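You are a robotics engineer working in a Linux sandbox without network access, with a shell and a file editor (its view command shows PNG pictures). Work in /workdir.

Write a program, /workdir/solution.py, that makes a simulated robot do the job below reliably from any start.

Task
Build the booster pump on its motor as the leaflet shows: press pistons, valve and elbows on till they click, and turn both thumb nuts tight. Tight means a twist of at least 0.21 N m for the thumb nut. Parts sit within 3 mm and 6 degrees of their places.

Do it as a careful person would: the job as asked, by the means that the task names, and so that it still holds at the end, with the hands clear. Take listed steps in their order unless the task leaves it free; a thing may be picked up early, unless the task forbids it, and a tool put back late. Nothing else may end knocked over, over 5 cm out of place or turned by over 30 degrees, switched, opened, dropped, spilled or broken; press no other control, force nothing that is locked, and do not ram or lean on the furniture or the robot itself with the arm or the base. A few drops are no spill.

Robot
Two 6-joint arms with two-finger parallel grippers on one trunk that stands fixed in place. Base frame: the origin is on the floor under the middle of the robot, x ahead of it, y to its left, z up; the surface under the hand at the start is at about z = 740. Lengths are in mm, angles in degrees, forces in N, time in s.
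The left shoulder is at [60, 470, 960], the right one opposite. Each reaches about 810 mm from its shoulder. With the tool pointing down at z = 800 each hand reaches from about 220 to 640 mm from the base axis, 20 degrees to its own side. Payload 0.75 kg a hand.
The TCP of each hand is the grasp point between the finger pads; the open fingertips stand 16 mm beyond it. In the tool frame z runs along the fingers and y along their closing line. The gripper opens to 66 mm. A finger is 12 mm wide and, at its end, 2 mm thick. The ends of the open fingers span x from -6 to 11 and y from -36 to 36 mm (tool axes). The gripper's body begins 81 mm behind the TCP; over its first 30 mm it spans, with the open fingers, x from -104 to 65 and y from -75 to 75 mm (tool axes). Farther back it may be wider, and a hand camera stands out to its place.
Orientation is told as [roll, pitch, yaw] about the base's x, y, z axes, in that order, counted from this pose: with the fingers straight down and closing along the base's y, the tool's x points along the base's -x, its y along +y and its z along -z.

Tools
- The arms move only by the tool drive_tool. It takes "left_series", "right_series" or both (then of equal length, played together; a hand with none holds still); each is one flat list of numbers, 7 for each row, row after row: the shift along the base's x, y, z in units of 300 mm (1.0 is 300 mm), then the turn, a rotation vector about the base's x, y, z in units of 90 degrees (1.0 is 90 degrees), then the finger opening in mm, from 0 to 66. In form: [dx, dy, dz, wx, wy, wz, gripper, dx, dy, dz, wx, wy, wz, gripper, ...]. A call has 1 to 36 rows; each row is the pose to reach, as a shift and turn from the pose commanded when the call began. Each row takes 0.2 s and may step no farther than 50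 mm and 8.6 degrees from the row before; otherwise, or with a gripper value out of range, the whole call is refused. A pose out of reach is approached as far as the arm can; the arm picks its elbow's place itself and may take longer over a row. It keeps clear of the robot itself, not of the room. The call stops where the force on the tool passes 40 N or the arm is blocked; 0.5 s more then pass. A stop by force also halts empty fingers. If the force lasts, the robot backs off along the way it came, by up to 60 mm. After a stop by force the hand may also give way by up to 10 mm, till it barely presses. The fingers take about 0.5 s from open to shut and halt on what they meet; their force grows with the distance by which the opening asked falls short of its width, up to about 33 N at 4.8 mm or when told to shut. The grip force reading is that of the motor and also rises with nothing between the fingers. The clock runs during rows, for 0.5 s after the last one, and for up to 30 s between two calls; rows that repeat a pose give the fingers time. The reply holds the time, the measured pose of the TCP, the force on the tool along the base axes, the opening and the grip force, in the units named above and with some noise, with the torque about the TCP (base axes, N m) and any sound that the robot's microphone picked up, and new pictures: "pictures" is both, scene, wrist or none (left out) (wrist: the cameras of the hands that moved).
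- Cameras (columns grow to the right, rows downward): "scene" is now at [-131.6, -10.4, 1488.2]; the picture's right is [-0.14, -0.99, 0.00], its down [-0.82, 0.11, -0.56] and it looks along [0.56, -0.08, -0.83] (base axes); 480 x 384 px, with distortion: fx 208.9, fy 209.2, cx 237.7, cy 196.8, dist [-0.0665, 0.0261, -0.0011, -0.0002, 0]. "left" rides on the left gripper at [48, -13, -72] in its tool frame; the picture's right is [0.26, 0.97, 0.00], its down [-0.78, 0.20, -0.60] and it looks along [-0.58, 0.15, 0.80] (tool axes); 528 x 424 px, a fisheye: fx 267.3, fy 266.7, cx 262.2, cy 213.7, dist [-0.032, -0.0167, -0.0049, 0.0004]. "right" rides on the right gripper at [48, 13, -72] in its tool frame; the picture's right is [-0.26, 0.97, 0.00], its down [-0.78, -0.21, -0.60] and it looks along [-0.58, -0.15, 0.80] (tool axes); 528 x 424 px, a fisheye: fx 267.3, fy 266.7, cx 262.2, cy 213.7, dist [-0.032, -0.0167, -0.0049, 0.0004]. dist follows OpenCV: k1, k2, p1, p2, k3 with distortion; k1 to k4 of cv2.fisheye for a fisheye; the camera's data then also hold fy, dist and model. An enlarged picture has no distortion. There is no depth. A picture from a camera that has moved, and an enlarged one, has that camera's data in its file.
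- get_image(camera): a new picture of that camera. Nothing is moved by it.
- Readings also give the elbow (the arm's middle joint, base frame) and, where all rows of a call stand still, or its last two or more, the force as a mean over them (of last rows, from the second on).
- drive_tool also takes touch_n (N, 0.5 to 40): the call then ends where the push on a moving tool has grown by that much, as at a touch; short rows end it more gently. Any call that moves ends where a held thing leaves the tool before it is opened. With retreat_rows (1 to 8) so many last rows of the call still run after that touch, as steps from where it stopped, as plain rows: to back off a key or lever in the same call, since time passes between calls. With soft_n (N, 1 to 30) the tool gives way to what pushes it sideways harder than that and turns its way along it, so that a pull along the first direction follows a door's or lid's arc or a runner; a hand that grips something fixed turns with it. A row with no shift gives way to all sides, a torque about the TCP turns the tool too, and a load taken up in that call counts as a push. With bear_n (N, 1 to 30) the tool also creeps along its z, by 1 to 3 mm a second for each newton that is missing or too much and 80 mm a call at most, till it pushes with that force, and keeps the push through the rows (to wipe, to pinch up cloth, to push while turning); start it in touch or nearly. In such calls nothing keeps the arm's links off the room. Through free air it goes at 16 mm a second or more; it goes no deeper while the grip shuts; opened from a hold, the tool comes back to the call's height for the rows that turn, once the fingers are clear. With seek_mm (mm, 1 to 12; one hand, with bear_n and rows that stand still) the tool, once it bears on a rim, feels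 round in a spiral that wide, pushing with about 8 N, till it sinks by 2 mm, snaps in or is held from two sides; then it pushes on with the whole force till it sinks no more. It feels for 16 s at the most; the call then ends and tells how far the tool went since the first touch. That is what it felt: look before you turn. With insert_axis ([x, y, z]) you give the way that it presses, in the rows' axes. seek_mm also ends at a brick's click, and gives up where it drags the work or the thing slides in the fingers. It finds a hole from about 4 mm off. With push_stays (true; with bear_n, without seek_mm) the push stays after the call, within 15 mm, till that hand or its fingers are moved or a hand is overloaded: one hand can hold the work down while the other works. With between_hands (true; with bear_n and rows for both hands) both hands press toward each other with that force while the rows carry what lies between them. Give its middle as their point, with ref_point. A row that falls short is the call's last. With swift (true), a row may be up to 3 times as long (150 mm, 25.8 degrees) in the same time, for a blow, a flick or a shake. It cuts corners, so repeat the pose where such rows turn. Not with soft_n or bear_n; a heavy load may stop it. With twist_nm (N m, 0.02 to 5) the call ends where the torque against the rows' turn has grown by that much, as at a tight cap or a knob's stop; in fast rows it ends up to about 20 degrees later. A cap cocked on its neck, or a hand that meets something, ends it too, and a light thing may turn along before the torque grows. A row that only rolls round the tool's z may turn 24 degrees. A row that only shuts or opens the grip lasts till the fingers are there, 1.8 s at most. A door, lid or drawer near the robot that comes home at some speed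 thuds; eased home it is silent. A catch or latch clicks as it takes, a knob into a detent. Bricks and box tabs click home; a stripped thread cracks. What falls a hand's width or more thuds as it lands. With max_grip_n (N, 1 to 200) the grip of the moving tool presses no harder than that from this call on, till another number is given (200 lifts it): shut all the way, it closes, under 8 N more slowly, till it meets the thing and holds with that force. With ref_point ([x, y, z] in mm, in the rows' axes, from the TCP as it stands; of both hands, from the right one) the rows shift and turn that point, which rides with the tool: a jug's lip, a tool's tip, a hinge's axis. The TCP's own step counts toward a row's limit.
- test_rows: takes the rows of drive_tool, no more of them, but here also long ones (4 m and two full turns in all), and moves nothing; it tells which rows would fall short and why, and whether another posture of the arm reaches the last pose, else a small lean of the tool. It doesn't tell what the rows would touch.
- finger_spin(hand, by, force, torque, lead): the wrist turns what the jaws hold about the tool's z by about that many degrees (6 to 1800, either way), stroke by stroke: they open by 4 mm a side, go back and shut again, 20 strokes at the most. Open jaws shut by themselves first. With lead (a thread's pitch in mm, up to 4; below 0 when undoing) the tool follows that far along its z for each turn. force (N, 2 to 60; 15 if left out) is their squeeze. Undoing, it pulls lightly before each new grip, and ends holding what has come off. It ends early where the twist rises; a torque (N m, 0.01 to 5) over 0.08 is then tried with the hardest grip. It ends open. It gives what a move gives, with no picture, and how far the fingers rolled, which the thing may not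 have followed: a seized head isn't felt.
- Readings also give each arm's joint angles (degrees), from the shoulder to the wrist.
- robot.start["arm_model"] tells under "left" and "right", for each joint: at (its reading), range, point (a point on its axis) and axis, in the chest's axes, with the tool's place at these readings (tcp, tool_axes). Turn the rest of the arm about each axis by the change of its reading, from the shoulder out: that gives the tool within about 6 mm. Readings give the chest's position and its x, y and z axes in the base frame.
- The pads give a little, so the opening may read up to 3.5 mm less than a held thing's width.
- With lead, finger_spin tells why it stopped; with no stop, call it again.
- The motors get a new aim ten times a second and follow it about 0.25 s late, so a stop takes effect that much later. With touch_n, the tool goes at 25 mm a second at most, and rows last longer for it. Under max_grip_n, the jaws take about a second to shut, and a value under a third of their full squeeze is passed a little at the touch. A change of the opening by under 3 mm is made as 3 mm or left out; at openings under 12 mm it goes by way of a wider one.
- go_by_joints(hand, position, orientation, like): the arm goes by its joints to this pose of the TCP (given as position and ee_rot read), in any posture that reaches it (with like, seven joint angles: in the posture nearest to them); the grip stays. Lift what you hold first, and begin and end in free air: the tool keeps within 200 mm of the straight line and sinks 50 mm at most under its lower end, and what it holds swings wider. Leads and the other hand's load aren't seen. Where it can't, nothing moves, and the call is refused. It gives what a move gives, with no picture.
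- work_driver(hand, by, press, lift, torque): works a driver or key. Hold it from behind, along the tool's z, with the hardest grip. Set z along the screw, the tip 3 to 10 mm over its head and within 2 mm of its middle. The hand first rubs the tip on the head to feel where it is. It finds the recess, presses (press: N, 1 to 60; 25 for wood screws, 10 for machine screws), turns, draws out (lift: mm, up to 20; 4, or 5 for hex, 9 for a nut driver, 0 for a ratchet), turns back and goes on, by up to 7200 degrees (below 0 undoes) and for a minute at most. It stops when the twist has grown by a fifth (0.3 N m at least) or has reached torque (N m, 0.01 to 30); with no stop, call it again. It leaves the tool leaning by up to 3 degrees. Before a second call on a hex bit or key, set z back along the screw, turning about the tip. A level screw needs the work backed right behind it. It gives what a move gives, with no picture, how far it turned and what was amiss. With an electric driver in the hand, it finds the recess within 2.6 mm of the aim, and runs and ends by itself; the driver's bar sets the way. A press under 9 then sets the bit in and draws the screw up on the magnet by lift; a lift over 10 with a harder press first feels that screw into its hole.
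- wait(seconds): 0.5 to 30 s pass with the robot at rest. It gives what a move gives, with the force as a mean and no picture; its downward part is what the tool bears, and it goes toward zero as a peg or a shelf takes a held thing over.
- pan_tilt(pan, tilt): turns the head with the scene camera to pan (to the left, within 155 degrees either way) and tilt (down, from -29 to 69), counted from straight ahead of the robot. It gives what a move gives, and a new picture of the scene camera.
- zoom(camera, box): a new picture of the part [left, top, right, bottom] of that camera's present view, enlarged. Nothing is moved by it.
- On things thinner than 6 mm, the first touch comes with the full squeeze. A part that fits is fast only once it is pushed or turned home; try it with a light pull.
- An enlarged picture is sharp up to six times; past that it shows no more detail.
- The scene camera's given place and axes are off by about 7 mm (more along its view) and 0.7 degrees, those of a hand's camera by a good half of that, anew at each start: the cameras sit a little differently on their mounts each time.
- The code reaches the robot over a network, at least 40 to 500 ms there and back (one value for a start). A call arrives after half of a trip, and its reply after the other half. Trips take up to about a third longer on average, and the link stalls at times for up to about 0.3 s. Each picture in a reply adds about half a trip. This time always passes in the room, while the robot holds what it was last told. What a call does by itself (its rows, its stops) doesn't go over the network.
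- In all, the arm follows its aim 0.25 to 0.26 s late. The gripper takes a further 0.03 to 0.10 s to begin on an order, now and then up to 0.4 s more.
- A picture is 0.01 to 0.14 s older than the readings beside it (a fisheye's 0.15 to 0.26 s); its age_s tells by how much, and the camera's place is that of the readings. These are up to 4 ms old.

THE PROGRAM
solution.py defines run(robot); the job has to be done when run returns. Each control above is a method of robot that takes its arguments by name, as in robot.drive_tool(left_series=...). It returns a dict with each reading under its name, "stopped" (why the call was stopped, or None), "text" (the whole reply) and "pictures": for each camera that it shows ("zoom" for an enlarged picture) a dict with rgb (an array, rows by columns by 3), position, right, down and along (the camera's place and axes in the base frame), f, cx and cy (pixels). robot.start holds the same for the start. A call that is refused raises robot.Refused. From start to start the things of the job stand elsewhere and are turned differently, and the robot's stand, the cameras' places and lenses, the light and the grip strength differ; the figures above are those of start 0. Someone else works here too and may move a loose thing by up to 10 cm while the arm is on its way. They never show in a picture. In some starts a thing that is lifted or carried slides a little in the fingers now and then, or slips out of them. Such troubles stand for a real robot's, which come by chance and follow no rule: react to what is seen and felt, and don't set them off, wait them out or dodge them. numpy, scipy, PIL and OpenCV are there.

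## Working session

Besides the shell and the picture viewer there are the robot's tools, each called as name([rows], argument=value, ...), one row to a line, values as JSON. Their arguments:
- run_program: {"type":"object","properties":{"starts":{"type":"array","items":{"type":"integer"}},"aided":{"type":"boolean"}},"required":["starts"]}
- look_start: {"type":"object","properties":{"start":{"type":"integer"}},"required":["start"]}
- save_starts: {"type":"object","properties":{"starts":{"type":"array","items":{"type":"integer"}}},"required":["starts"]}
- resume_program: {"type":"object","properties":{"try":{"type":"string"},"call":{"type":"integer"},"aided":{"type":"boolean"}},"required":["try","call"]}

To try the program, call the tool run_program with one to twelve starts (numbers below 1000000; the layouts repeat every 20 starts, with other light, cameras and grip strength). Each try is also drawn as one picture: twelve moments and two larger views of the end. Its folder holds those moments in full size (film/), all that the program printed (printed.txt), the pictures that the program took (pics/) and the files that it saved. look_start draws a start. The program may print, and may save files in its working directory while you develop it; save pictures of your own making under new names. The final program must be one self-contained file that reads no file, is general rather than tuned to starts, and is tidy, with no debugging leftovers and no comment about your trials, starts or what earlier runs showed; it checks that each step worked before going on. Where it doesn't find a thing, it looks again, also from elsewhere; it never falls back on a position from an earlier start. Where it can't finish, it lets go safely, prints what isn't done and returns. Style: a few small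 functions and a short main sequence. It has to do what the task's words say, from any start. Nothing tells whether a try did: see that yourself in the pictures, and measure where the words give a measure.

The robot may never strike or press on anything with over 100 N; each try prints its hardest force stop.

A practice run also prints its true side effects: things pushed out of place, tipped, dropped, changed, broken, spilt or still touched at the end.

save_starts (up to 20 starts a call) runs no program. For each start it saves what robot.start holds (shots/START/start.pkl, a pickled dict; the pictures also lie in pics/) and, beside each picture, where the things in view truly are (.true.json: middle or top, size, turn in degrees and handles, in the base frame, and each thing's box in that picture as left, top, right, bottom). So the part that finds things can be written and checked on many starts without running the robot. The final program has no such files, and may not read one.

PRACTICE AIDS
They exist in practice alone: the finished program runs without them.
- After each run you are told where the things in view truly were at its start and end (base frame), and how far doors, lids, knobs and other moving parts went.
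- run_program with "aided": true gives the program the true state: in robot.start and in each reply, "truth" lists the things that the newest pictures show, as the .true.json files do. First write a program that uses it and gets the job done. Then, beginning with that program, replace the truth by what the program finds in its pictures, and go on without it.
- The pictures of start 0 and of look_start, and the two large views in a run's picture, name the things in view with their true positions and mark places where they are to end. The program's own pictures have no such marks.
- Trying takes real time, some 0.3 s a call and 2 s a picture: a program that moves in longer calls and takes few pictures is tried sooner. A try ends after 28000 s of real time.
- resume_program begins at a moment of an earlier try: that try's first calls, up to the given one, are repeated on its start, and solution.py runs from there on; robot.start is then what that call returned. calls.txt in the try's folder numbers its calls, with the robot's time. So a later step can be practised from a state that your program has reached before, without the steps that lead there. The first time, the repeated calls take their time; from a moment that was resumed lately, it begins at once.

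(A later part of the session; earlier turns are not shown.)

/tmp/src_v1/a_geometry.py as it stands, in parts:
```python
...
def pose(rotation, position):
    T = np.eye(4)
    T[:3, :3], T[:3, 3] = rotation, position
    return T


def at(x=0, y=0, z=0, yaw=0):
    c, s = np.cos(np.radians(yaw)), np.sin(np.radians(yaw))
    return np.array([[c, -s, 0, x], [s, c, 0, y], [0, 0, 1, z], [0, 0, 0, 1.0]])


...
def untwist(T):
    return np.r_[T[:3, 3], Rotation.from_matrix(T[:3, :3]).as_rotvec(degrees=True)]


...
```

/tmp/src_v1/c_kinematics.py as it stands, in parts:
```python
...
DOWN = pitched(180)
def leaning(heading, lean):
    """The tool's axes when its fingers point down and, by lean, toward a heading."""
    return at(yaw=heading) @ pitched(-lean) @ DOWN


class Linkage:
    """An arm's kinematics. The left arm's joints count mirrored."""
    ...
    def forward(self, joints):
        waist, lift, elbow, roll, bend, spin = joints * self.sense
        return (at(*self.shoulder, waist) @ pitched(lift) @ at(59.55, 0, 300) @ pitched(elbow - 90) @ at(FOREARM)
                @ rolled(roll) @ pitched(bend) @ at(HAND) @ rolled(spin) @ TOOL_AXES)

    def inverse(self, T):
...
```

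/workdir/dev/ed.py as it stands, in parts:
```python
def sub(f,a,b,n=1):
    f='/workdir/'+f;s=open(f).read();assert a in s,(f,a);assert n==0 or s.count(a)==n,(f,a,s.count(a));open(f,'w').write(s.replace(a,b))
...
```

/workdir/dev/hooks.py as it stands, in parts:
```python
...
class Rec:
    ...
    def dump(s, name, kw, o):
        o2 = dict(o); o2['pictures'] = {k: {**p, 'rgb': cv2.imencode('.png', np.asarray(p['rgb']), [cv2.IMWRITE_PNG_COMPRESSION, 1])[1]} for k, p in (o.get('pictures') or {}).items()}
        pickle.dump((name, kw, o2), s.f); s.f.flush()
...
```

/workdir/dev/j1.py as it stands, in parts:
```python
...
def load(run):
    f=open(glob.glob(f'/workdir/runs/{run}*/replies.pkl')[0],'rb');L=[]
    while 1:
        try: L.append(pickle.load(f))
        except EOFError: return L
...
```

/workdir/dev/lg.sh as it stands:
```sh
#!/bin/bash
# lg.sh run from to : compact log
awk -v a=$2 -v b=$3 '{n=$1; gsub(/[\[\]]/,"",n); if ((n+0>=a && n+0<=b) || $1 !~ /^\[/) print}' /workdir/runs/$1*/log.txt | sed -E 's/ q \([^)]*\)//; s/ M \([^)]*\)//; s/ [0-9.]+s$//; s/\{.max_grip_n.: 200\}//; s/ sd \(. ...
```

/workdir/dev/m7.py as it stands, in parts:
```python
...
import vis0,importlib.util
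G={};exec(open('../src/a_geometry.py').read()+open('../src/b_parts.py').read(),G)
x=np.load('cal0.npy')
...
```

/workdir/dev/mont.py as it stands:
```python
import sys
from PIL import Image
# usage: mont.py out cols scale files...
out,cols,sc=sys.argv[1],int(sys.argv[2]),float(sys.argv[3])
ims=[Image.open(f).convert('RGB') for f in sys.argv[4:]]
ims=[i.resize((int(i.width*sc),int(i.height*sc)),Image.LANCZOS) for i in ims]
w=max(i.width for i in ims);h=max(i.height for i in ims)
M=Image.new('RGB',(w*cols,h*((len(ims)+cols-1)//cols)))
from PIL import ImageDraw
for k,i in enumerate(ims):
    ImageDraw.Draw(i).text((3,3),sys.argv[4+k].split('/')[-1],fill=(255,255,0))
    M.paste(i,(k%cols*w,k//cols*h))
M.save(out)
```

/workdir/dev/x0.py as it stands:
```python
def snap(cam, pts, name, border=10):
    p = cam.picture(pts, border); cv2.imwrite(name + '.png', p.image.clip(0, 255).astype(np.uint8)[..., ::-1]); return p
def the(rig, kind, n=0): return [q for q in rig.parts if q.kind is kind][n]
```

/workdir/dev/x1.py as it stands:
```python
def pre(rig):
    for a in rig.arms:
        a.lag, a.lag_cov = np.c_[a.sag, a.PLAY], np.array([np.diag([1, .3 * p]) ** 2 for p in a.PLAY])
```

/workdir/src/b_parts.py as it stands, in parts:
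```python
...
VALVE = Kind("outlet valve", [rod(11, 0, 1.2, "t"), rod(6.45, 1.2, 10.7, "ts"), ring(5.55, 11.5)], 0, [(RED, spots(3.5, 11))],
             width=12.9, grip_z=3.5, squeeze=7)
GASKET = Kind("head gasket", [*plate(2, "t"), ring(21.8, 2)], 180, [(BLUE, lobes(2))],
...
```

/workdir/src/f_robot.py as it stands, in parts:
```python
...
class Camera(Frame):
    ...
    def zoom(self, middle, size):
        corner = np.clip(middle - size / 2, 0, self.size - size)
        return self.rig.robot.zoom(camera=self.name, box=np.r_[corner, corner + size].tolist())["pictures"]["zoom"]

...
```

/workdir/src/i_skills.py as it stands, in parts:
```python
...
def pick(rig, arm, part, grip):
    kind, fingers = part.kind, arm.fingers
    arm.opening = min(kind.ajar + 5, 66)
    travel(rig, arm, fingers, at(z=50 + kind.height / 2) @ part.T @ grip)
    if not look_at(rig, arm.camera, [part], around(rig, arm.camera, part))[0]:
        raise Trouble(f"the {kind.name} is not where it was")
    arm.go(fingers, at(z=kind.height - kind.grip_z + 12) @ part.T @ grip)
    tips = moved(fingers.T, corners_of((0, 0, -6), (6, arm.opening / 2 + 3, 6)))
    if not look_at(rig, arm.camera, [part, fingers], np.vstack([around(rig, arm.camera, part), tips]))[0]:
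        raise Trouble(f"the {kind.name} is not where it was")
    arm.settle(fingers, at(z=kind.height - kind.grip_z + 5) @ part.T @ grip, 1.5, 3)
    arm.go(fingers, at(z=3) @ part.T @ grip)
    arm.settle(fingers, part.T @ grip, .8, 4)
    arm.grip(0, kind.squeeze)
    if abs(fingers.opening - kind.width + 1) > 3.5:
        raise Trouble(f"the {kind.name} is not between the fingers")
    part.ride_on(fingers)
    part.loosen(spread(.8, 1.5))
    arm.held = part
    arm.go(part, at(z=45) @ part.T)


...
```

```bash
cd /workdir && dev/lg.sh 019 480 560 170 | tail -32; tail -12 runs/019_start0/calls.txt | cut -c1-200
```

```text
[483] L t715 Fingers to (403.8 14.9 944.9) err (0.3 0.7 -2.7) rot (0.2 0.0 -0.1) F (-0.2 -0.2 -2.3) g 60.0 
[484] L t719 Fingers to (287.8 147.3 1024.6) err (-0.6 -1.0 8.8) rot (-0.8 -0.0 -0.9) F (1.7 -3.7 -0.6) g 60.0 
[484] -- pick
[485] R t723 Fingers to (347.1 -194.9 821.2) err (-4.6 -5.2 -0.3) rot (0.9 0.6 -0.5) F (-0.5 -0.6 1.0) g 20.9 
[486] R t725 Fingers to (347.1 -194.9 804.2) err (-0.8 0.6 -0.1) rot (-0.1 0.1 -0.1) F (-1.3 -1.5 0.6) g 20.9 
[487]   fit p487 right outlet valve  ok  sh 0.88 me 0.87 n 130 d (0.7 -0.2 0.2 0.0 -0.1 0.0)
[488] R t727 Fingers to (347.4 -195.0 767.9) err (-1.1 -1.1 -0.8) rot (-0.2 0.1 0.2) F (0.3 -0.1 1.1) g 20.9 
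[489]   fit p489 right outlet valve  ok  sh 0.88 me 0.87 n 125 d (0.4 0.0 0.6 0.0 -0.0 0.0)
[489]   fit p489 right Fingers       ok  sh 0.96 me 0.96 n 114 d (0.0 0.1 -0.1 -0.0 0.0 -0.0)
[490] R t729 tips (347.6 -195.1 764.1) F (-0.5 -0.6 1.0) g 20.9 
[491] R t730 tips (348.0 -194.5 763.3) F (-0.5 -0.5 0.9) g 20.9 
[492] R t731 Fingers to (347.5 -194.9 751.8) err (0.5 -0.2 0.4) rot (0.0 -0.2 0.3) F (-0.8 -1.9 1.2) g 20.9 
[493] R t732 tips (348.8 -194.0 751.4) F (0.1 0.4 1.2) g 20.9 
[494] R t733 tips (346.3 -196.4 749.5) F (-0.3 1.5 0.3) g 20.9 
[495] R t734 tips (347.3 -195.2 749.3) F (-0.8 -0.7 1.5) g 20.9 
[496] R t737 tips (348.5 -194.4 749.6) F (-2.1 -1.7 1.2) g 6.5 {'max_grip_n': 7}
[496] Traceback (most recent call last):
  File "solution.py", line 1283, in run
    LOG('==== step', i, STEPS[i][0].name); do_step(rig, *STEPS[i])
                                           ~~~~~~~^^^^^^^^^^^^^^^^
  File "solution.py", line 1174, in do_step
    fit_part(rig, kind, next(p for p in rig.parts if p.kind is on), *more)
    ~~~~~~~~^^^^^^^^^^^^^^^^^^^^^^^^^^^^^^^^^^^^^^^^^^^^^^^^^^^^^^^^^^^^^^
  File "solution.py", line 1141, in fit_part
    pick(rig, arm, part, grip)
    ~~~~^^^^^^^^^^^^^^^^^^^^^^
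  File "solution.py", line 1215, in f
    r = orig(*a, **k)
  File "solution.py", line 1075, in pick
    raise Trouble(f"the {kind.name} is not between the fingers")
<run_path>.Trouble: the outlet valve is not between the fingers

485 723.1 s drive_tool
486 724.6 s drive_tool
487 725.0 s zoom
488 726.9 s drive_tool
489 727.3 s zoom
490 728.6 s drive_tool
491 729.7 s drive_tool
492 730.9 s drive_tool
493 732.0 s drive_tool
494 733.1 s drive_tool
495 734.4 s drive_tool
496 736.6 s drive_tool
```

```bash
cd /workdir && grep -h "max_grip" runs/0{09,12,15,17}*/log.txt | sed -E 's/ F \(.*\) g / g /; s/ q \([^)]*\)//' | head -30; python3 - <<'E'
import sys;sys.path.insert(0,'dev')
from j1 import *
L=load('019')
print(L[-1][2]['text'][:900])
E
ls runs/019_start0/film
```

```text
[44] R t112 n4 tips (351.0 -250.0 750.0) g 22.4 {'max_grip_n': 200}
[70] R t149 n2 tips (406.2 18.7 864.2) g 28.5 {'max_grip_n': 200}
[87] R t174 n4 tips (491.8 -280.2 748.4) g 39.9 {'max_grip_n': 200}
[114] R t210 n2 tips (405.3 15.1 857.0) g 46.0 {'max_grip_n': 200}
[127] L t233 n4 tips (313.7 340.1 750.1) g 55.1 {'max_grip_n': 200}
[168] L t284 n2 tips (405.4 13.2 860.0) g 61.2 {'max_grip_n': 200}
[88] R t175 n4 tips (494.6 -279.0 751.5) g 39.9 {'max_grip_n': 200}
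[112] R t207 n2 tips (405.4 13.6 853.8) g 46.7 {'max_grip_n': 200}
[128] L t234 n4 tips (313.3 338.6 750.6) g 55.1 {'max_grip_n': 200}
[171] L t289 n2 tips (403.8 14.8 858.4) g 61.2 {'max_grip_n': 200}
[191] L t319 n4 tips (316.7 234.0 751.4) g 54.7 {'max_grip_n': 12}
[227] L t363 n2 tips (404.9 13.3 874.8) g 60.4 {'max_grip_n': 200}
[242] R t390 n4 tips (302.4 -302.3 746.6) g 12.5 {'max_grip_n': 200}
[272] R t428 n2 tips (386.0 10.2 876.7) g 18.2 {'max_grip_n': 200}
[289] R t456 n4 tips (305.3 -354.8 749.1) g 12.5 {'max_grip_n': 200}
[324] R t503 n2 tips (396.9 30.6 876.8) g 18.6 {'max_grip_n': 200}
[345] R t532 n4 tips (298.6 -196.7 749.0) g 12.5 {'max_grip_n': 200}
[370] R t565 n2 tips (408.4 1.2 880.5) g 18.6 {'max_grip_n': 200}
[390] R t594 n4 tips (301.8 -253.1 750.5) g 12.9 {'max_grip_n': 200}
[425] R t638 n2 tips (419.7 20.5 882.1) g 17.9 {'max_grip_n': 200}
[442] L t664 n4 tips (438.5 340.2 748.4) g 55.1 {'max_grip_n': 200}
[480] L t711 n2 tips (404.2 14.8 878.4) g 60.0 {'max_grip_n': 200}
[507] R t749 n4 tips (347.7 -195.1 750.1) g 5.3 {'max_grip_n': 200}
clock: 736.6
left_position: [279.4, 150.1, 1050.7]
left_ee_rot: [-3.4, -38.9, -51.2]
left_ft_force: [0.7, -0.7, -0.3]
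left_mean force: [1.07, -1.43, 0.14]
left_torque: [-0.02, -0.01, 0.06]
left_opening: 60.0
left_grasp_force: 0.0
left_joint angles: [55.1, -17.2, 0.0, 118.5, 1.5, 39.8, 1.8]
left_elbow: [41.9, 496.0, 1264.0]
right_position: [339.8, -198.5, 762.5]
right_ee_rot: [-0.7, -12.8, 87.4]
right_ft_force: [-2.1, -1.7, 1.2]
right_mean force: [-1.49, -1.18, 1.44]
right_torque: [0.03, -0.08, -0.04]
right_opening: 6.5
right_grasp_force: 12.6
right_joint angles: [39.6, 26.1, 0.0, 119.0, 19.9, 27.2, -64.9]
right_elbow: [202.9, -352.0, 1203.0]
right joints allow a turn about the tool's z of: [240.0, -110.0]
chest position: [-0.0, 0.1, 959.9]
chest axes: [[1.0, 0.0, 0.0], [0.0, 1.0, 0.0], [0.0, 0.0, 1.0]]
head pan, tilt: [-7.9, 55.6]
stops so far: 1, the hardest at 49 N
00_567s.png
01_597s.png
02_597s.png
03_629s.png
04_629s.png
05_662s.png
06_662s.png
07_697s.png
08_697s.png
09_734s.png
10_734s.png
11_737s.png
```

```bash
cd /workdir && cat runs/019_start0/pics/*zoom.json | tail -c 700; cat > solution.py <<'E'
import numpy as np, cv2
def run(robot):
    def z(n):
        p = robot.zoom(camera='right', box=[215, 175, 325, 285])['pictures']['zoom']; cv2.imwrite(f'z{n}.png', np.asarray(p['rgb'])[..., ::-1])
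    z(0)
    for i, (g, f) in enumerate(((20, 7), (0, 2), (0, 4), (20, 200), (11, 200))):
        r = robot.drive_tool(right_series=[0, 0, 0, 0, 0, 0, g] * 4, max_grip_n=f); print(g, f, r['right_opening'], r['right_grasp_force']); z(i + 1)
E
```

```text
{"position": [343.0, 31.4, 991.4], "right": [0.27, 0.9587, -0.0887], "down": [0.687, -0.1273, 0.7154], "along": [0.6747, -0.2541, -0.693], "f": 320.8, "cx": 244.5, "cy": 442.7, "age_s": 0.202}{"position": [322.7, -261.6, 877.7], "right": [-0.9488, 0.313, 0.0413], "down": [0.2384, 0.6245, 0.7437], "along": [0.207, 0.7156, -0.6673], "f": 1199.0, "cx": 389.6, "cy": 829.9, "age_s": 0.222}{"position": [322.3, -262.9, 840.3], "right": [-0.952, 0.3025, 0.0467], "down": [0.2347, 0.6232, 0.746], "along": [0.1966, 0.7212, -0.6642], "f": 1027.7, "cx": 350.5, "cy": 485.0, "age_s": 0.207}
```

resume_program(try="019_start0", call=496)

```text
start 0: the program ran to its end; ended at 750 s after 11 calls; force stops 0; side effects: bp valve is still touched; picture: runs/020_start0/film.png
truly, at the start (base frame, mm): pump motor middle [400.0, 9.0, 832.0], turned -31.0 degrees; cam bearing middle [345.0, -252.0, 750.0], turned 2.0 degrees; wobble plate middle [484.0, -285.0, 752.0], turned 2.0 degrees; drive housing middle [312.0, 335.0, 754.0], turned 1.0 degrees; diaphragm middle [314.0, 231.0, 756.0], turned 1.0 degrees; valve plate middle [438.0, 337.0, 754.0], turned 1.0 degrees; head gasket middle [440.0, 233.0, 753.0], turned 1.0 degrees; pump head middle [452.0, -212.0, 762.0], turned 2.0 degrees; piston middle [293.0, -202.0, 749.0], turned -88.0 degrees; piston middle [295.0, -254.0, 749.0], turned -88.0 degrees; piston middle [297.0, -306.0, 749.0], turned -88.0 degrees; piston middle [299.0, -358.0, 749.0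], turned -88.0 degrees; outlet valve middle [343.0, -200.0, 750.0], turned -88.0 degrees; thumb nut middle [347.0, -304.0, 751.0], turned 92.0 degrees; pump elbow middle [410.0, -293.0, 761.0], turned -88.0 degrees; thumb nut middle [349.0, -356.0, 751.0], turned 92.0 degrees
truly, at the end (base frame, mm): pump motor middle [400.0, 9.0, 832.0], turned -31.0 degrees; drive housing middle [401.0, 9.0, 862.0], turned -31.0 degrees; diaphragm middle [400.0, 9.0, 876.0], turned -31.0 degrees; valve plate middle [401.0, 9.0, 885.0], turned -32.0 degrees; head gasket middle [440.0, 233.0, 753.0], turned 1.0 degrees; pump head middle [452.0, -212.0, 762.0], turned 2.0 degrees; outlet valve middle [344.0, -199.0, 750.0], turned -89.0 degrees; thumb nut middle [347.0, -304.0, 751.0], turned 92.0 degrees; pump elbow middle [410.0, -293.0, 761.0], turned -88.0 degrees; thumb nut middle [349.0, -356.0, 751.0], turned 92.0 degrees; pump elbow middle [442.0, -350.0, 761.0], turned -88.0 degrees; pump fittings tray middle [394.0, -277.0, 748.0], turned -88.0 degrees; pump plate tray middle [376.0, 284.0, 748.0], turned -89.0 degrees; pump leaflet middle [683.0, 62.0, 873.0], turned -92.0 degrees
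20 7 20.5 0.3
0 2 8.7 2.9
0 4 8.7 3.0
20 200 19.8 0.1
11 200 11.0 1.3
```

```bash
cd /workdir && python3 dev/mont.py /tmp/m.png 3 0.8 runs/020_start0/z*.png
```

```text
(no output)
```

View /tmp/m.png

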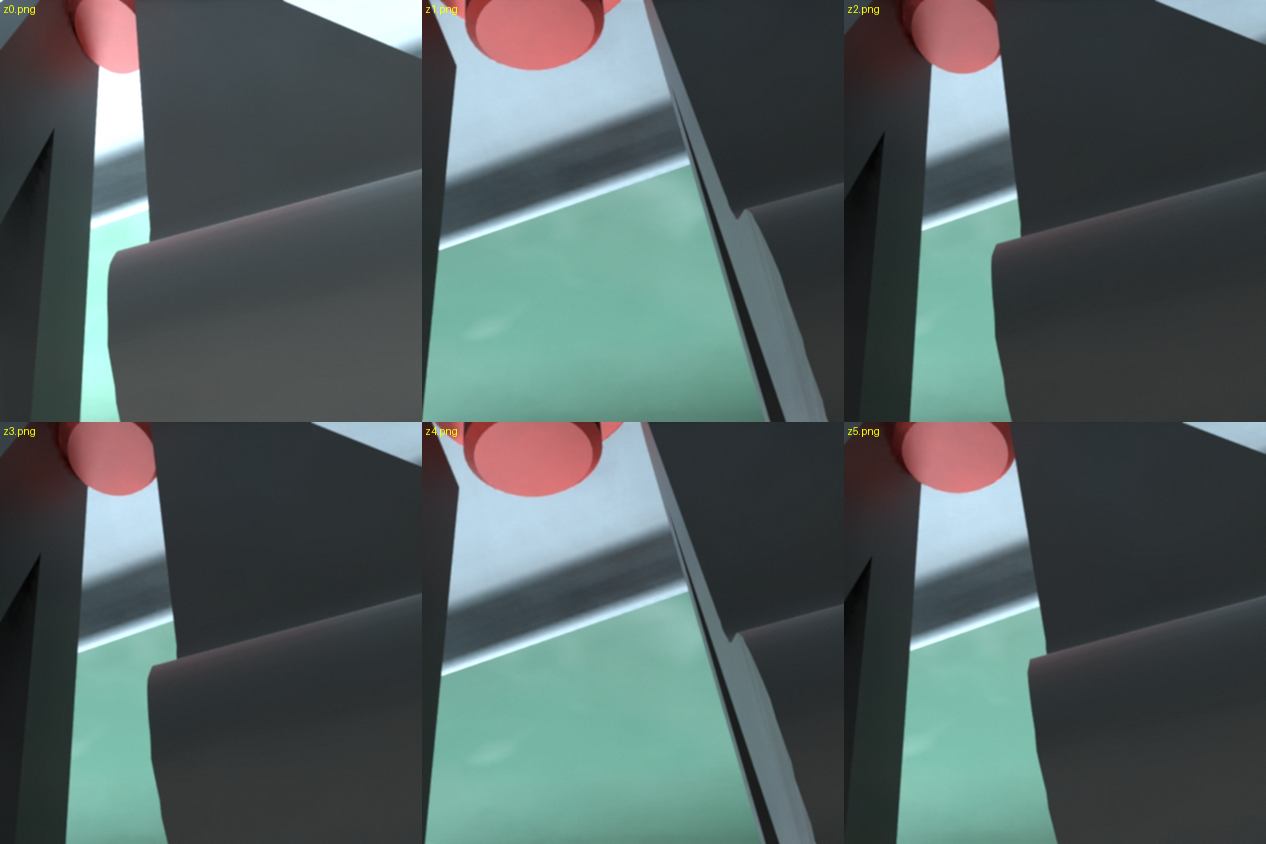

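```bash
cd /workdir/dev && python3 - <<'E'
from ed import *
sub('src/b_parts.py','width=12.9, grip_z=3.5, squeeze=7)','width=12.9, grip_z=3.5, squeeze=4)')
sub('src/i_skills.py','if abs(fingers.opening - kind.width + 1) > 3.5:','if not (4 if kind is VALVE else kind.width - 4.5) < fingers.opening < kind.width + 2.5:')
E
cd .. && python3 dev/build.py dev "stop=12,resume=('017_start0',9)" dev/x0.py dev/x1.py
```

```text
(no output)
```

resume_program(try="017_start0", call=482)

```text
start 0: the program ran to its end; ended at 813 s after 69 calls; force stops 0; side effects: none; picture: runs/021_start0/film.png
truly, at the start (base frame, mm): pump motor middle [400.0, 9.0, 832.0], turned -31.0 degrees; cam bearing middle [345.0, -252.0, 750.0], turned 2.0 degrees; wobble plate middle [484.0, -285.0, 752.0], turned 2.0 degrees; drive housing middle [312.0, 335.0, 754.0], turned 1.0 degrees; diaphragm middle [314.0, 231.0, 756.0], turned 1.0 degrees; valve plate middle [438.0, 337.0, 754.0], turned 1.0 degrees; head gasket middle [440.0, 233.0, 753.0], turned 1.0 degrees; pump head middle [452.0, -212.0, 762.0], turned 2.0 degrees; piston middle [293.0, -202.0, 749.0], turned -88.0 degrees; piston middle [295.0, -254.0, 749.0], turned -88.0 degrees; piston middle [297.0, -306.0, 749.0], turned -88.0 degrees; piston middle [299.0, -358.0, 749.0], turned -88.0 degrees; outlet valve middle [343.0, -200.0, 750.0], turned -88.0 degrees; thumb nut middle [347.0, -304.0, 751.0], turned 92.0 degrees; pump elbow middle [410.0, -293.0, 761.0], turned -88.0 degrees; thumb nut middle [349.0, -356.0, 751.0], turned 92.0 degrees
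truly, at the end (base frame, mm): pump motor middle [400.0, 9.0, 832.0], turned -31.0 degrees; drive housing middle [401.0, 9.0, 862.0], turned -31.0 degrees; diaphragm middle [400.0, 9.0, 876.0], turned -31.0 degrees; valve plate middle [401.0, 9.0, 885.0], turned -32.0 degrees; head gasket middle [444.0, 233.0, 757.0], turned 7.0 degrees; pump head middle [452.0, -212.0, 762.0], turned 2.0 degrees; outlet valve middle [402.0, 13.0, 900.0], turned -110.0 degrees; thumb nut middle [347.0, -304.0, 751.0], turned 92.0 degrees; pump elbow middle [410.0, -293.0, 761.0], turned -88.0 degrees; thumb nut middle [349.0, -356.0, 751.0], turned 92.0 degrees; pump elbow middle [442.0, -350.0, 761.0], turned -88.0 degrees; pump plate tray middle [376.0, 284.0, 748.0], turned -89.0 degrees; pump leaflet middle [683.0, 62.0, 873.0], turned -92.0 degrees; red tea towel middle [636.0, 476.0, 762.0], its own corners [[676.0, 458.0, 741.0], [731.0, 388.0, 784.0], [576.0, 451.0, 741.0], [636.0, 593.0, 741.0]], 21% lying open; pump fittings tray middle [394.0, -277.0, 748.0], turned -88.0 degrees
EXC Trouble('the left arm was stopped')
```

```bash
cd /workdir && dev/lg.sh 021 492 760 150 | grep -v "^\[[0-9]*\]       "
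```

```text
[492] R t731 Fingers to (347.6 -195.0 751.7) err (0.4 -0.7 0.2) rot (0.2 -0.1 -0.2) F (-0.9 -1.4 1.3) g 20.9 
[493] R t733 tips (348.0 -194.4 750.8) F (-0.2 -0.2 1.3) g 20.9 
[494] R t734 tips (346.8 -194.6 750.1) F (-0.2 -0.9 1.0) g 20.9 
[495] R t735 tips (346.5 -195.9 748.8) F (-1.5 -1.0 0.4) g 20.9 
[496] R t736 tips (348.7 -194.7 749.5) F (0.6 -0.5 -0.1) g 20.9 
[497] R t739 tips (349.4 -193.6 750.0) F (0.1 0.1 0.3) g 6.5 {'max_grip_n': 4}
[498] R t740 outlet valve to (347.4 -195.7 788.9) err (-2.4 -0.8 -3.1) rot (-0.2 0.6 0.3) F (-0.3 0.1 -2.7) g 6.5 
[498] -- place
[499] R t742 outlet valve to (345.0 -196.5 818.0) err (2.2 0.5 0.4) rot (-0.2 -0.1 -0.6) F (-1.0 0.3 -2.4) g 6.5 
[500] R t747 outlet valve to (404.2 14.4 944.9) err (2.1 1.7 -9.6) rot (-1.2 -0.7 -0.3) F (-2.3 -4.4 -1.2) g 6.5 
[501] R t748 outlet valve to (404.2 14.4 917.2) err (0.3 0.0 -4.7) rot (-0.2 0.2 -0.1) F (4.5 7.2 0.0) g 6.5 
[502] R t749 tips (406.6 15.4 913.6) F (1.4 2.6 1.6) g 9.1 
[502] -- measure
[504]   fit p503 right outlet valve  ok  sh 0.65 me 0.64 n 61 d (0.6 -0.4 1.1 -0.5 1.7 -0.0)
[504]   fit p503 right valve plate   ok  sh 0.75 me 0.74 n 127 d (-0.2 0.3 0.7 -0.1 0.0 0.1)
[504]   fit p503 right motor         BAD sh 0.00 me 0.00 n 0 d (0.0 -0.0 0.0 0.0 -0.0 0.0)
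[504]   fit p504 left  outlet valve  ok  sh 0.72 me 0.71 n 57 d (0.8 1.1 -1.5 0.2 -0.8 0.1)
[504]   fit p504 left  valve plate   ok  sh 0.77 me 0.75 n 244 d (-0.3 -0.5 1.1 -0.0 0.1 -0.2)
[504]   fit p504 left  motor         ok  sh 0.83 me 0.83 n 144 d (-0.1 0.2 -0.1 0.0 0.0 -0.0)
[505] R t752 tips (405.6 14.6 910.1) F (-0.3 0.6 1.1) g 12.2 
[506] R t753 tips (405.4 15.1 909.2) F (0.0 0.3 0.9) g 12.2 
[507] R t754 tips (405.0 15.6 908.1) F (-1.3 -0.5 1.3) g 12.2 
[508] R t755 tips (405.1 15.3 907.4) F (0.6 -0.7 0.8) g 12.2 
[509] R t756 tips (405.4 16.3 906.5) F (2.9 4.0 0.5) g 12.2 
[510] R t757 tips (404.3 15.0 906.1) F (1.5 2.3 -1.1) g 12.2 
[510] -- measure
[512]   fit p511 right outlet valve  ok  sh 0.66 me 0.63 n 76 d (0.1 -0.3 0.4 -0.1 0.1 0.0)
[512]   fit p511 right valve plate   ok  sh 0.72 me 0.71 n 96 d (0.1 0.2 -0.5 0.1 -0.0 -0.0)
[512]   fit p511 right motor         BAD sh 0.00 me 0.00 n 0 d (-0.0 -0.0 0.0 -0.0 0.0 0.0)
[512]   fit p512 left  outlet valve  ok  sh 0.71 me 0.69 n 54 d (0.5 -0.1 0.8 0.1 -0.2 0.0)
[512]   fit p512 left  valve plate   ok  sh 0.78 me 0.76 n 224 d (-0.4 0.3 -0.1 -0.0 -0.0 -0.1)
[512]   fit p512 left  motor         ok  sh 0.81 me 0.81 n 162 d (-0.0 -0.0 -0.2 -0.0 -0.0 0.0)
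[513] R t760 tips (404.2 14.4 903.7) F (-1.3 -2.1 0.4) g 12.2 
[514] R t762 tips (404.3 15.2 902.1) F (4.1 5.2 0.5) g 12.2 
[515] R t763 tips (404.9 16.5 905.9) F (1.2 0.0 -2.8) g 12.2 
[516] R t764 tips (404.0 13.4 901.1) F (0.8 2.1 1.4) g 12.2 
[517] R t765 tips (403.4 15.0 904.8) F (3.2 4.3 -0.8) g 12.2 
[518] R t766 tips (407.4 14.7 904.0) F (-3.0 -4.6 -0.3) g 12.2 
[519] R t767 outlet valve to (404.2 14.4 896.0) err (1.4 0.7 4.2) rot (0.3 -0.3 0.1) F (3.4 4.4 0.9) g 12.2 
[520] R t769 outlet valve to (404.2 14.4 894.0) err (-0.3 0.3 -0.5) rot (-0.0 0.1 0.1) F (-2.9 -4.9 -0.6) g 12.2 
[521] R t770 outlet valve to (404.2 14.4 892.0) err (1.0 1.2 3.3) rot (0.1 -0.3 0.1) F (-0.5 -0.1 -1.4) g 12.2 
[522] R t771 outlet valve to (404.2 14.4 890.0) err (0.9 2.2 5.0) rot (0.6 -0.2 0.0) F (2.3 3.3 1.9) g 12.5 
[523] R t772 outlet valve to (404.2 14.4 888.5) err (1.3 2.5 6.3) rot (0.6 -0.4 0.1) F (0.3 0.3 4.8) g 12.5 
[523] -- press
[524] R t773 tips (406.3 18.3 901.0) F (-0.6 -1.4 4.0) g 12.2 
[525] R t775 tips (407.2 19.7 898.2) F (-1.0 -1.1 7.8) g 12.5 
[526] R t776 tips (407.4 19.8 898.1) F (-2.6 -2.7 12.5) g 12.5 
[527] R t777 tips (407.7 20.0 897.9) F (-3.1 -6.5 15.8) g 12.5 
[528] R t778 tips (407.8 20.1 897.8) F (-2.0 -1.5 24.0) g 12.5 
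[529] R t779 tips (407.9 20.3 897.8) F (-0.9 -1.1 26.1) g 12.5 
[530] R t780 tips (408.0 20.5 897.8) F (-2.1 -3.3 25.3) g 12.5 
[531] R t781 tips (408.1 20.6 898.1) F (-2.2 -4.4 29.0) g 12.5 
[532] R t783 tips (407.4 21.0 898.1) F (-1.2 -2.3 -1.6) g 12.5 
[532] -- release
[533] R t784 tips (407.1 21.0 898.5) F (1.8 2.2 0.3) g 16.7 
[534] R t786 Fingers to (407.1 21.0 928.5) err (-1.2 -0.2 -0.2) rot (-0.1 0.2 0.4) F (1.2 0.1 -1.7) g 16.7 
[535]   fit p535 right valve plate   ok  sh 0.61 me 0.61 n 127 d (-0.2 -0.0 0.1 0.0 0.0 0.0)
[535]   fit p535 right outlet valve  BAD sh 0.35 me 0.33 n 127 d (-1.1 -0.8 -0.1 0.0 0.0 0.0)
[535] ==== checkpoint 10 real
[535] ==== step 10 head gasket
[535] plan left head gasket 4.2 lean 10
[535] plan right head gasket inf 
[536] R t788 Fingers to (406.1 20.8 944.9) err (0.3 0.9 1.1) rot (0.2 -0.1 0.1) F (0.4 1.1 -1.0) g 16.7 
[537] R t792 Fingers to (290.4 -130.2 1023.7) err (1.1 1.9 13.8) rot (0.8 -0.7 -0.4) F (2.0 1.9 1.1) g 16.7 
[537] -- pick
[538] L t796 Fingers to (441.2 239.0 806.1) err (-5.2 2.5 -0.8) rot (0.9 -0.8 -0.2) F (-2.9 2.3 1.7) g 63.8 
[539] L t797 Fingers to (441.2 239.0 799.8) err (0.7 -0.3 -0.0) rot (-0.2 0.0 0.1) F (-1.9 1.1 1.0) g 63.8 
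[540]   fit p540 left  head gasket   ok  sh 0.99 me 0.99 n 229 d (-0.3 0.2 -0.5 -0.0 0.0 0.0)
[541] L t800 Fingers to (441.1 239.1 766.7) err (1.6 -1.5 1.1) rot (-0.4 -0.3 -0.0) F (0.7 -0.5 0.8) g 63.8 
[542]   fit p542 left  head gasket   ok  sh 1.00 me 0.99 n 229 d (-0.1 -0.5 -0.0 -0.0 -0.0 0.0)
[542]   fit p542 left  Fingers       ok  sh 0.97 me 0.97 n 167 d (-0.1 -0.1 0.1 -0.0 -0.0 -0.0)
[543] L t801 tips (440.8 239.4 762.6) F (1.7 -0.5 0.8) g 63.8 
[544] L t802 tips (440.6 238.7 760.4) F (-1.0 0.2 0.4) g 63.8 
[545] L t804 Fingers to (441.1 239.0 751.7) err (-1.2 0.2 -0.8) rot (-0.1 0.4 -0.1) F (-2.6 1.4 1.5) g 63.8 
[546] L t805 tips (443.6 238.3 751.4) F (-0.5 -0.2 1.0) g 63.8 
[547] L t806 tips (440.6 239.9 749.3) F (0.6 -1.5 0.9) g 63.8 
[548] L t807 tips (440.0 240.1 748.0) F (-1.7 1.2 1.8) g 63.8 
[549] L t808 tips (441.6 239.9 748.1) F (-1.0 -0.1 -1.4) g 63.8 
[550] L t811 tips (442.3 239.1 749.3) F (-0.8 0.4 0.1) g 55.1 {'max_grip_n': 10}
[551] STOPPED stopped in row 5 (left hand): the held thing left the tool; the commanded pose is now the measured one
[551] TEXT stopped in row 5 (left hand): the held thing left the tool; the commanded pose is now the measured one
[551] L t812 head gasket to (440.6 239.1 796.8) err (1.1 0.4 -3.1) rot (0.4 0.1 0.2) F (0.3 -1.3 -2.3) g 38.4 
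[551] Traceback (most recent call last):
  File "solution.py", line 1283, in run
    LOG('==== step', i, STEPS[i][0].name); do_step(rig, *STEPS[i])
                                           ~~~~~~~^^^^^^^^^^^^^^^^
  File "solution.py", line 1174, in do_step
    fit_part(rig, kind, next(p for p in rig.parts if p.kind is on), *more)
    ~~~~~~~~^^^^^^^^^^^^^^^^^^^^^^^^^^^^^^^^^^^^^^^^^^^^^^^^^^^^^^^^^^^^^^
  File "solution.py", line 1141, in fit_part
    pick(rig, arm, part, grip)
    ~~~~^^^^^^^^^^^^^^^^^^^^^^
  File "solution.py", line 1215, in f
    r = orig(*a, **k)
  File "solution.py", line 1079, in pick
    arm.go(part, at(z=45) @ part.T)
    ~~~~~~^^^^^^^^^^^^^^^^^^^^^^^^^
  File "solution.py", line 798, in go
    self.move(self.line_to(frame, T))
    ~~~~~~~~~^^^^^^^^^^^^^^^^^^^^^^^^
  File "solution.py", line 795, in move
    raise Trouble(f"the {self.side} arm was stopped")
<run_path>.Trouble: the left arm was stopped
```

```bash
cd /workdir && cat > dev/e1.py <<'E'
import pickle
def run(robot):
    lk = Linkage([60, -470, 960]); S = robot.start
    def rp(o): return pose(Rotation.from_euler('xyz', o['right_ee_rot'], degrees=True).as_matrix(), o['right_position']) @ DOWN
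    C = rp(S); C[:3, :3] = DOWN[:3, :3]; st = dict(c=lk.inverse(C))
    def send(aims):
        O = lk.forward(st['c']); rows = [[*(T - O)[:3, 3] / 300, *untwist(T @ inv(O))[3:] / 90, 66] for T in map(lk.forward, aims)]
        o = robot.drive_tool(right_series=np.ravel(rows).tolist()); st['c'] = aims[-1]; assert not o['stopped']
        return lk.inverse(rp(o)), np.array(o['right_joint angles'])
    q0 = lk.inverse(at(404, -60, 1000) @ leaning(50, 15)); send(list(np.linspace(st['c'], q0, 16)[1:]))
    out = {}
    for w in (0, 1.5, 4):
        for j in (0, 1, 2, 4):
            e = np.eye(6)[j]; send([q0 - 2 * e, q0 - 4 * e]); send([q0 - 2 * e, q0 - .5 * e]); R = []
            for k in range(16):
                q = q0 + .1 * k * e; r, a = send([q + w * np.eye(6)[5], q]); R.append(np.r_[q, r])
            out[w, j] = np.array(R)
    pickle.dump(out, open('out.pkl', 'wb'))
E
cat src/a_geometry.py src/c_kinematics.py dev/e1.py > solution.py
```

```text
(no output)
```

run_program(starts=[0])

```text
start 0: the program ran to its end; ended at 285 s after 217 calls; force stops 0; side effects: none; picture: runs/022_start0/film.png
truly, at the start (base frame, mm): pump motor middle [400.0, 9.0, 832.0], turned -31.0 degrees; cam bearing middle [345.0, -252.0, 750.0], turned 2.0 degrees; wobble plate middle [484.0, -285.0, 752.0], turned 2.0 degrees; drive housing middle [312.0, 335.0, 754.0], turned 1.0 degrees; diaphragm middle [314.0, 231.0, 756.0], turned 1.0 degrees; valve plate middle [438.0, 337.0, 754.0], turned 1.0 degrees; head gasket middle [440.0, 233.0, 753.0], turned 1.0 degrees; pump head middle [452.0, -212.0, 762.0], turned 2.0 degrees; piston middle [293.0, -202.0, 749.0], turned -88.0 degrees; piston middle [295.0, -254.0, 749.0], turned -88.0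 degrees; piston middle [297.0, -306.0, 749.0], turned -88.0 degrees; piston middle [299.0, -358.0, 749.0], turned -88.0 degrees; outlet valve middle [343.0, -200.0, 750.0], turned -88.0 degrees; thumb nut middle [347.0, -304.0, 751.0], turned 92.0 degrees; pump elbow middle [410.0, -293.0, 761.0], turned -88.0 degrees; thumb nut middle [349.0, -356.0, 751.0], turned 92.0 degrees
truly, at the end (base frame, mm): pump motor middle [400.0, 9.0, 832.0], turned -31.0 degrees; cam bearing middle [345.0, -252.0, 750.0], turned 2.0 degrees; wobble plate middle [484.0, -285.0, 752.0], turned 2.0 degrees; drive housing middle [312.0, 335.0, 754.0], turned 1.0 degrees; diaphragm middle [314.0, 231.0, 756.0], turned 1.0 degrees; valve plate middle [438.0, 337.0, 754.0], turned 1.0 degrees; head gasket middle [440.0, 233.0, 753.0], turned 1.0 degrees; pump head middle [452.0, -212.0, 762.0], turned 2.0 degrees; piston middle [293.0, -202.0, 749.0], turned -88.0 degrees; piston middle [295.0, -254.0, 749.0], turned -88.0 degrees; piston middle [297.0, -306.0, 749.0], turned -88.0 degrees; outlet valve middle [343.0, -200.0, 750.0], turned -88.0 degrees; thumb nut middle [347.0, -304.0, 751.0], turned 92.0 degrees; pump elbow middle [410.0, -293.0, 761.0], turned -88.0 degrees; thumb nut middle [349.0, -356.0, 751.0], turned 92.0 degrees; pump elbow middle [442.0, -350.0, 761.0], turned -88.0 degrees
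```

```bash
cd /workdir && python3 - <<'E'
import pickle,numpy as np
np.set_printoptions(precision=2,suppress=True,linewidth=200)
o=pickle.load(open('runs/022_start0/out.pkl','rb'))
for (w,j),R in o.items():
    d=R[:,6:]-R[:,:6]
    print(w,j,d[:,j],'others sd',d.std(0))
E
```

```text
0 0 [-0.25 -0.31 -0.16 -0.25 -0.17 -0.16 -0.16 -0.25 -0.19 -0.27 -0.1  -0.17 -0.22 -0.24 -0.23 -0.18] others sd [0.05 0.03 0.07 0.06 0.08 0.11]
0 1 [ 0.2   0.03  0.03 -0.07 -0.03  0.1  -0.02 -0.1  -0.12 -0.08 -0.18 -0.19  0.    0.02  0.05 -0.02] others sd [0.03 0.1  0.2  0.11 0.22 0.05]
0 2 [-0.25 -0.29 -0.36 -0.36  0.12 -0.09 -0.06 -0.13 -0.18  0.13 -0.   -0.11  0.05 -0.08  0.06  0.16] others sd [0.01 0.13 0.16 0.   0.09 0.01]
0 4 [0.53 0.47 0.37 0.95 0.72 0.64 0.56 0.44 0.32 0.76 0.69 0.61 0.51 0.85 0.79 0.54] others sd [0.02 0.05 0.05 0.   0.17 0.02]
1.5 0 [-0.14 -0.08 -0.13 -0.14 -0.22 -0.16 -0.08 -0.21 -0.22 -0.12 -0.2  -0.21 -0.24 -0.2  -0.14 -0.17] others sd [0.05 0.04 0.13 0.09 0.13 0.16]
1.5 1 [-0.16 -0.12 -0.16 -0.03 -0.09 -0.18  0.15 -0.02 -0.11 -0.16 -0.06 -0.16 -0.02  0.03  0.01 -0.07] others sd [0.02 0.09 0.13 0.1  0.22 0.12]
1.5 2 [-0.49  0.05 -0.    0.32  0.1  -0.   -0.02 -0.04 -0.07 -0.17 -0.04  0.09 -0.03 -0.16 -0.2  -0.38] others sd [0.02 0.12 0.18 0.13 0.14 0.14]
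1.5 4 [0.41 0.42 0.98 0.52 0.88 0.67 0.77 0.94 0.86 0.74 0.51 0.58 0.74 0.66 0.91 0.8 ] others sd [0.02 0.08 0.08 0.08 0.18 0.19]
4 0 [-0.24 -0.15 -0.14 -0.14 -0.1  -0.17 -0.27 -0.18 -0.11 -0.13 -0.14 -0.21 -0.29 -0.28 -0.34 -0.42] others sd [0.09 0.05 0.12 0.07 0.08 0.15]
4 1 [-0.02 -0.11 -0.01 -0.05 -0.16 -0.26 -0.37 -0.3  -0.28 -0.16 -0.16 -0.18 -0.09 -0.17 -0.27 -0.24] others sd [0.04 0.1  0.11 0.12 0.1  0.19]
4 2 [0.41 0.34 0.17 0.07 0.25 0.2  0.03 0.07 0.36 0.11 0.08 0.04 0.24 0.03 0.16 0.08] others sd [0.02 0.12 0.12 0.08 0.14 0.15]
4 4 [0.61 0.91 0.74 0.66 0.65 0.8  0.75 0.76 0.64 0.62 0.64 0.65 0.56 0.52 0.61 0.65] others sd [0.02 0.07 0.07 0.07 0.09 0.14]
```

```bash
cd /workdir && python3 - <<'E'
import pickle,numpy as np,sys
sys.path.insert(0,'dev')
from lib import *
lk=Linkage([60,-470,960])
o=pickle.load(open('runs/022_start0/out.pkl','rb'))
for k in ((0,1),(0,4),(4,0)):
    R=o[k];print(k,R[0,:6])
    for r in R:
        A,B=lk.forward(r[:6]),lk.forward(r[6:])
        print(r[6:]-R[0,6:],' tcp err',(B-A)[:3,3],'rot',untwist(B@inv(A))[3:])
E
```

```text
(0, 1) [50.   25.67 66.5  -0.   72.82  0.  ]
[0. 0. 0. 0. 0. 0.]  tcp err [-1.7 -1.9 -1.5] rot [-0.71  0.72  0.23]
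[-0.01 -0.06  0.12  0.   -0.15 -0.01]  tcp err [-1.64 -1.95 -0.57] rot [-0.55  0.59  0.23]
[-0.    0.03 -0.03  0.    0.   -0.  ]  tcp err [-1.69 -1.9   0.27] rot [-0.55  0.59  0.22]
[-0.    0.03 -0.02  0.   -0.02 -0.  ]  tcp err [-1.73 -1.95  1.1 ] rot [-0.47  0.52  0.22]
[-0.01  0.17 -0.07  0.   -0.1  -0.01]  tcp err [-1.37 -1.6   1.14] rot [-0.4   0.46  0.22]
[-0.    0.4  -0.09 -0.1  -0.11  0.03]  tcp err [-1.01 -1.65  0.07] rot [-0.54  0.45  0.2 ]
[ 0.01  0.39 -0.05 -0.11 -0.14  0.04]  tcp err [-1.15 -1.7   0.91] rot [-0.46  0.38  0.2 ]
[ 0.01  0.41 -0.01 -0.11 -0.2   0.04]  tcp err [-1.19 -1.64  1.44] rot [-0.38  0.32  0.2 ]
[ 0.07  0.49  0.39 -0.23 -0.57  0.14]  tcp err [-1.43 -1.69 -0.42] rot [-0.45  0.25  0.18]
[ 0.06  0.62  0.5  -0.3  -0.62  0.04]  tcp err [-1.26 -2.13 -1.39] rot [-0.59  0.24  0.25]
[ 0.06  0.62  0.5  -0.3  -0.62  0.04]  tcp err [-1.3  -2.17 -0.45] rot [-0.51  0.17  0.25]
[ 0.07  0.72  0.35 -0.33 -0.47  0.17]  tcp err [-1.33 -2.11  0.38] rot [-0.51  0.17  0.15]
[ 0.04  1.01  0.28 -0.12 -0.09  0.08]  tcp err [-2.26 -2.55 -1.28] rot [-0.77  0.64  0.2 ]
[ 0.06  1.13  0.17 -0.12  0.    0.09]  tcp err [-2.29 -2.39 -0.85] rot [-0.77  0.64  0.2 ]
[ 0.04  1.25  0.2  -0.12 -0.05  0.07]  tcp err [-2.13 -2.43 -1.21] rot [-0.77  0.64  0.2 ]
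[ 0.04  1.29  0.22 -0.12 -0.1   0.07]  tcp err [-2.06 -2.36 -0.68] rot [-0.69  0.58  0.2 ]
(0, 4) [50.   25.67 66.5  -0.   72.82  0.  ]
[0. 0. 0. 0. 0. 0.]  tcp err [-0.6 -1.1 -7.7] rot [-1.06  0.76  0.18]
[ 0.   -0.   -0.03  0.    0.04 -0.  ]  tcp err [-0.38 -0.84 -7.41] rot [-0.98  0.7   0.18]
[-0.01 -0.02 -0.02  0.    0.04 -0.01]  tcp err [-0.17 -0.68 -7.22] rot [-0.91  0.63  0.18]
[ 0.04  0.04 -0.16 -0.01  0.72  0.04]  tcp err [-1.35 -1.52 -7.43] rot [-1.29  0.95  0.18]
[ 0.04 -0.03 -0.06 -0.01  0.59  0.04]  tcp err [-1.13 -1.27 -7.14] rot [-1.14  0.82  0.18]
[ 0.04 -0.04 -0.08 -0.01  0.61  0.04]  tcp err [-0.92 -1.01 -6.96] rot [-1.06  0.76  0.18]
[ 0.04 -0.04 -0.09 -0.01  0.63  0.04]  tcp err [-0.7  -0.75 -6.77] rot [-0.98  0.7   0.18]
[ 0.04 -0.07 -0.04 -0.01  0.61  0.04]  tcp err [-0.58 -0.59 -6.68] rot [-0.91  0.63  0.18]
[ 0.04 -0.1   0.01 -0.01  0.59  0.04]  tcp err [-0.46 -0.43 -6.6 ] rot [-0.83  0.57  0.18]
[ 0.01 -0.09 -0.04 -0.01  1.13  0.01]  tcp err [-1.15 -1.57 -6.71] rot [-1.14  0.82  0.18]
[ 0.01 -0.11 -0.05 -0.    1.16  0.01]  tcp err [-0.93 -1.41 -6.43] rot [-1.06  0.76  0.18]
[ 0.01 -0.11 -0.07 -0.    1.18  0.01]  tcp err [-0.71 -1.15 -6.24] rot [-0.98  0.7   0.18]
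[ 0.01 -0.15 -0.03 -0.01  1.18  0.01]  tcp err [-0.59 -0.99 -6.06] rot [-0.91  0.63  0.18]
[ 0.01 -0.08 -0.14 -0.01  1.62  0.01]  tcp err [-1.07 -1.53 -6.28] rot [-1.14  0.82  0.18]
[ 0.01 -0.08 -0.18 -0.01  1.66  0.01]  tcp err [-0.86 -1.27 -5.99] rot [-1.06  0.76  0.18]
[ 0.01 -0.16 -0.05 -0.01  1.51  0.01]  tcp err [-0.64 -1.01 -5.81] rot [-0.91  0.63  0.18]
(4, 0) [50.   25.67 66.5  -0.   72.82  0.  ]
[0. 0. 0. 0. 0. 0.]  tcp err [ 0.5 -4.8 -7.8] rot [-1.4   0.67 -0.1 ]
[ 0.19  0.04 -0.09 -0.15  0.16  0.23]  tcp err [ 0.12 -4.7  -7.7 ] rot [-1.54  0.66 -0.22]
[ 0.3   0.01 -0.24 -0.1   0.33  0.03]  tcp err [-0.07 -4.6  -6.7 ] rot [-1.54  0.65 -0.02]
[ 0.41 -0.05 -0.22 -0.15  0.27  0.25]  tcp err [ 0.05 -4.6  -6.2 ] rot [-1.46  0.59 -0.22]
[ 0.55  0.03 -0.29 -0.14  0.27  0.18]  tcp err [-0.03 -4.09 -6.5 ] rot [-1.46  0.58 -0.12]
[ 0.58  0.03 -0.32 -0.1   0.29  0.  ]  tcp err [ 0.39 -4.39 -6.4 ] rot [-1.47  0.58 -0.02]
[ 0.58 -0.11 -0.15 -0.02  0.26  0.08]  tcp err [ 0.51 -5.28 -6.1 ] rot [-1.4   0.65 -0.2 ]
[ 0.76 -0.06 -0.27 -0.04  0.23  0.17]  tcp err [ 0.33 -4.37 -5.8 ] rot [-1.33  0.59 -0.2 ]
[ 0.93 -0.01 -0.33 -0.08  0.34  0.34]  tcp err [-0.14 -4.16 -6.  ] rot [-1.41  0.65 -0.3 ]
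[ 1.02 -0.05 -0.29 -0.16  0.24  0.25]  tcp err [ 0.28 -4.25 -5.8 ] rot [-1.39  0.51 -0.22]
[ 1.11 -0.07 -0.33 -0.23  0.3   0.17]  tcp err [ 0.51 -4.54 -5.4 ] rot [-1.45  0.43 -0.15]
[ 1.14 -0.03 -0.41 -0.01  0.34  0.04]  tcp err [ 0.53 -4.33 -5.3 ] rot [-1.33  0.58 -0.1 ]
[ 1.15 -0.03 -0.39 -0.12  0.23  0.08]  tcp err [ 1.66 -4.81 -5.3 ] rot [-1.32  0.44 -0.22]
[ 1.27 -0.09 -0.34 -0.07  0.23 -0.11]  tcp err [ 1.29 -4.8  -5.1 ] rot [-1.32  0.43 -0.02]
[ 1.3  -0.09 -0.39 -0.02  0.28  0.11]  tcp err [ 1.62 -5.08 -4.8 ] rot [-1.26  0.51 -0.3 ]
[ 1.32 -0.07 -0.48  0.07  0.35 -0.29]  tcp err [ 2.05 -5.26 -4.5 ] rot [-1.26  0.5   0.  ]
```

```bash
cd /workdir && python3 - <<'E'
s=open('dev/e1.py').read()
i=s.index('    out = {}')
s=s[:i]+'''    out = {}
    def joints(q):
        T = lk.forward(q); e = Rotation.from_matrix((T @ inv(DOWN))[:3, :3]).as_euler('xyz', degrees=True)
        o = robot.go_by_joints(hand='right', position=T[:3, 3].tolist(), orientation=e.tolist(), like=[*q[:2], 0, *q[2:]]); st['c'] = q; st['o'] = o
        return lk.inverse(rp(o)), np.array(o['right_joint angles'])
    for w in (10, 'J'):
        for j in (0, 1, 2, 4):
            e = np.eye(6)[j]; send([q0 - 2 * e, q0 - 4 * e]); send([q0 - 2 * e, q0 - .5 * e]); R = []
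            for k in range(16):
                q = q0 + .1 * k * e
                r, a = joints(q) if w == 'J' else send([q + 8 * np.eye(6)[5], q]); R.append(np.r_[q, r, np.delete(a, 2)])
            out[w, j] = np.array(R)
            pickle.dump(out, open('out.pkl', 'wb'))
    print(st['o']['text'][:300])
'''
open('dev/e2.py','w').write(s)
E
cat src/a_geometry.py src/c_kinematics.py dev/e2.py > solution.py
```

```text
(no output)
```

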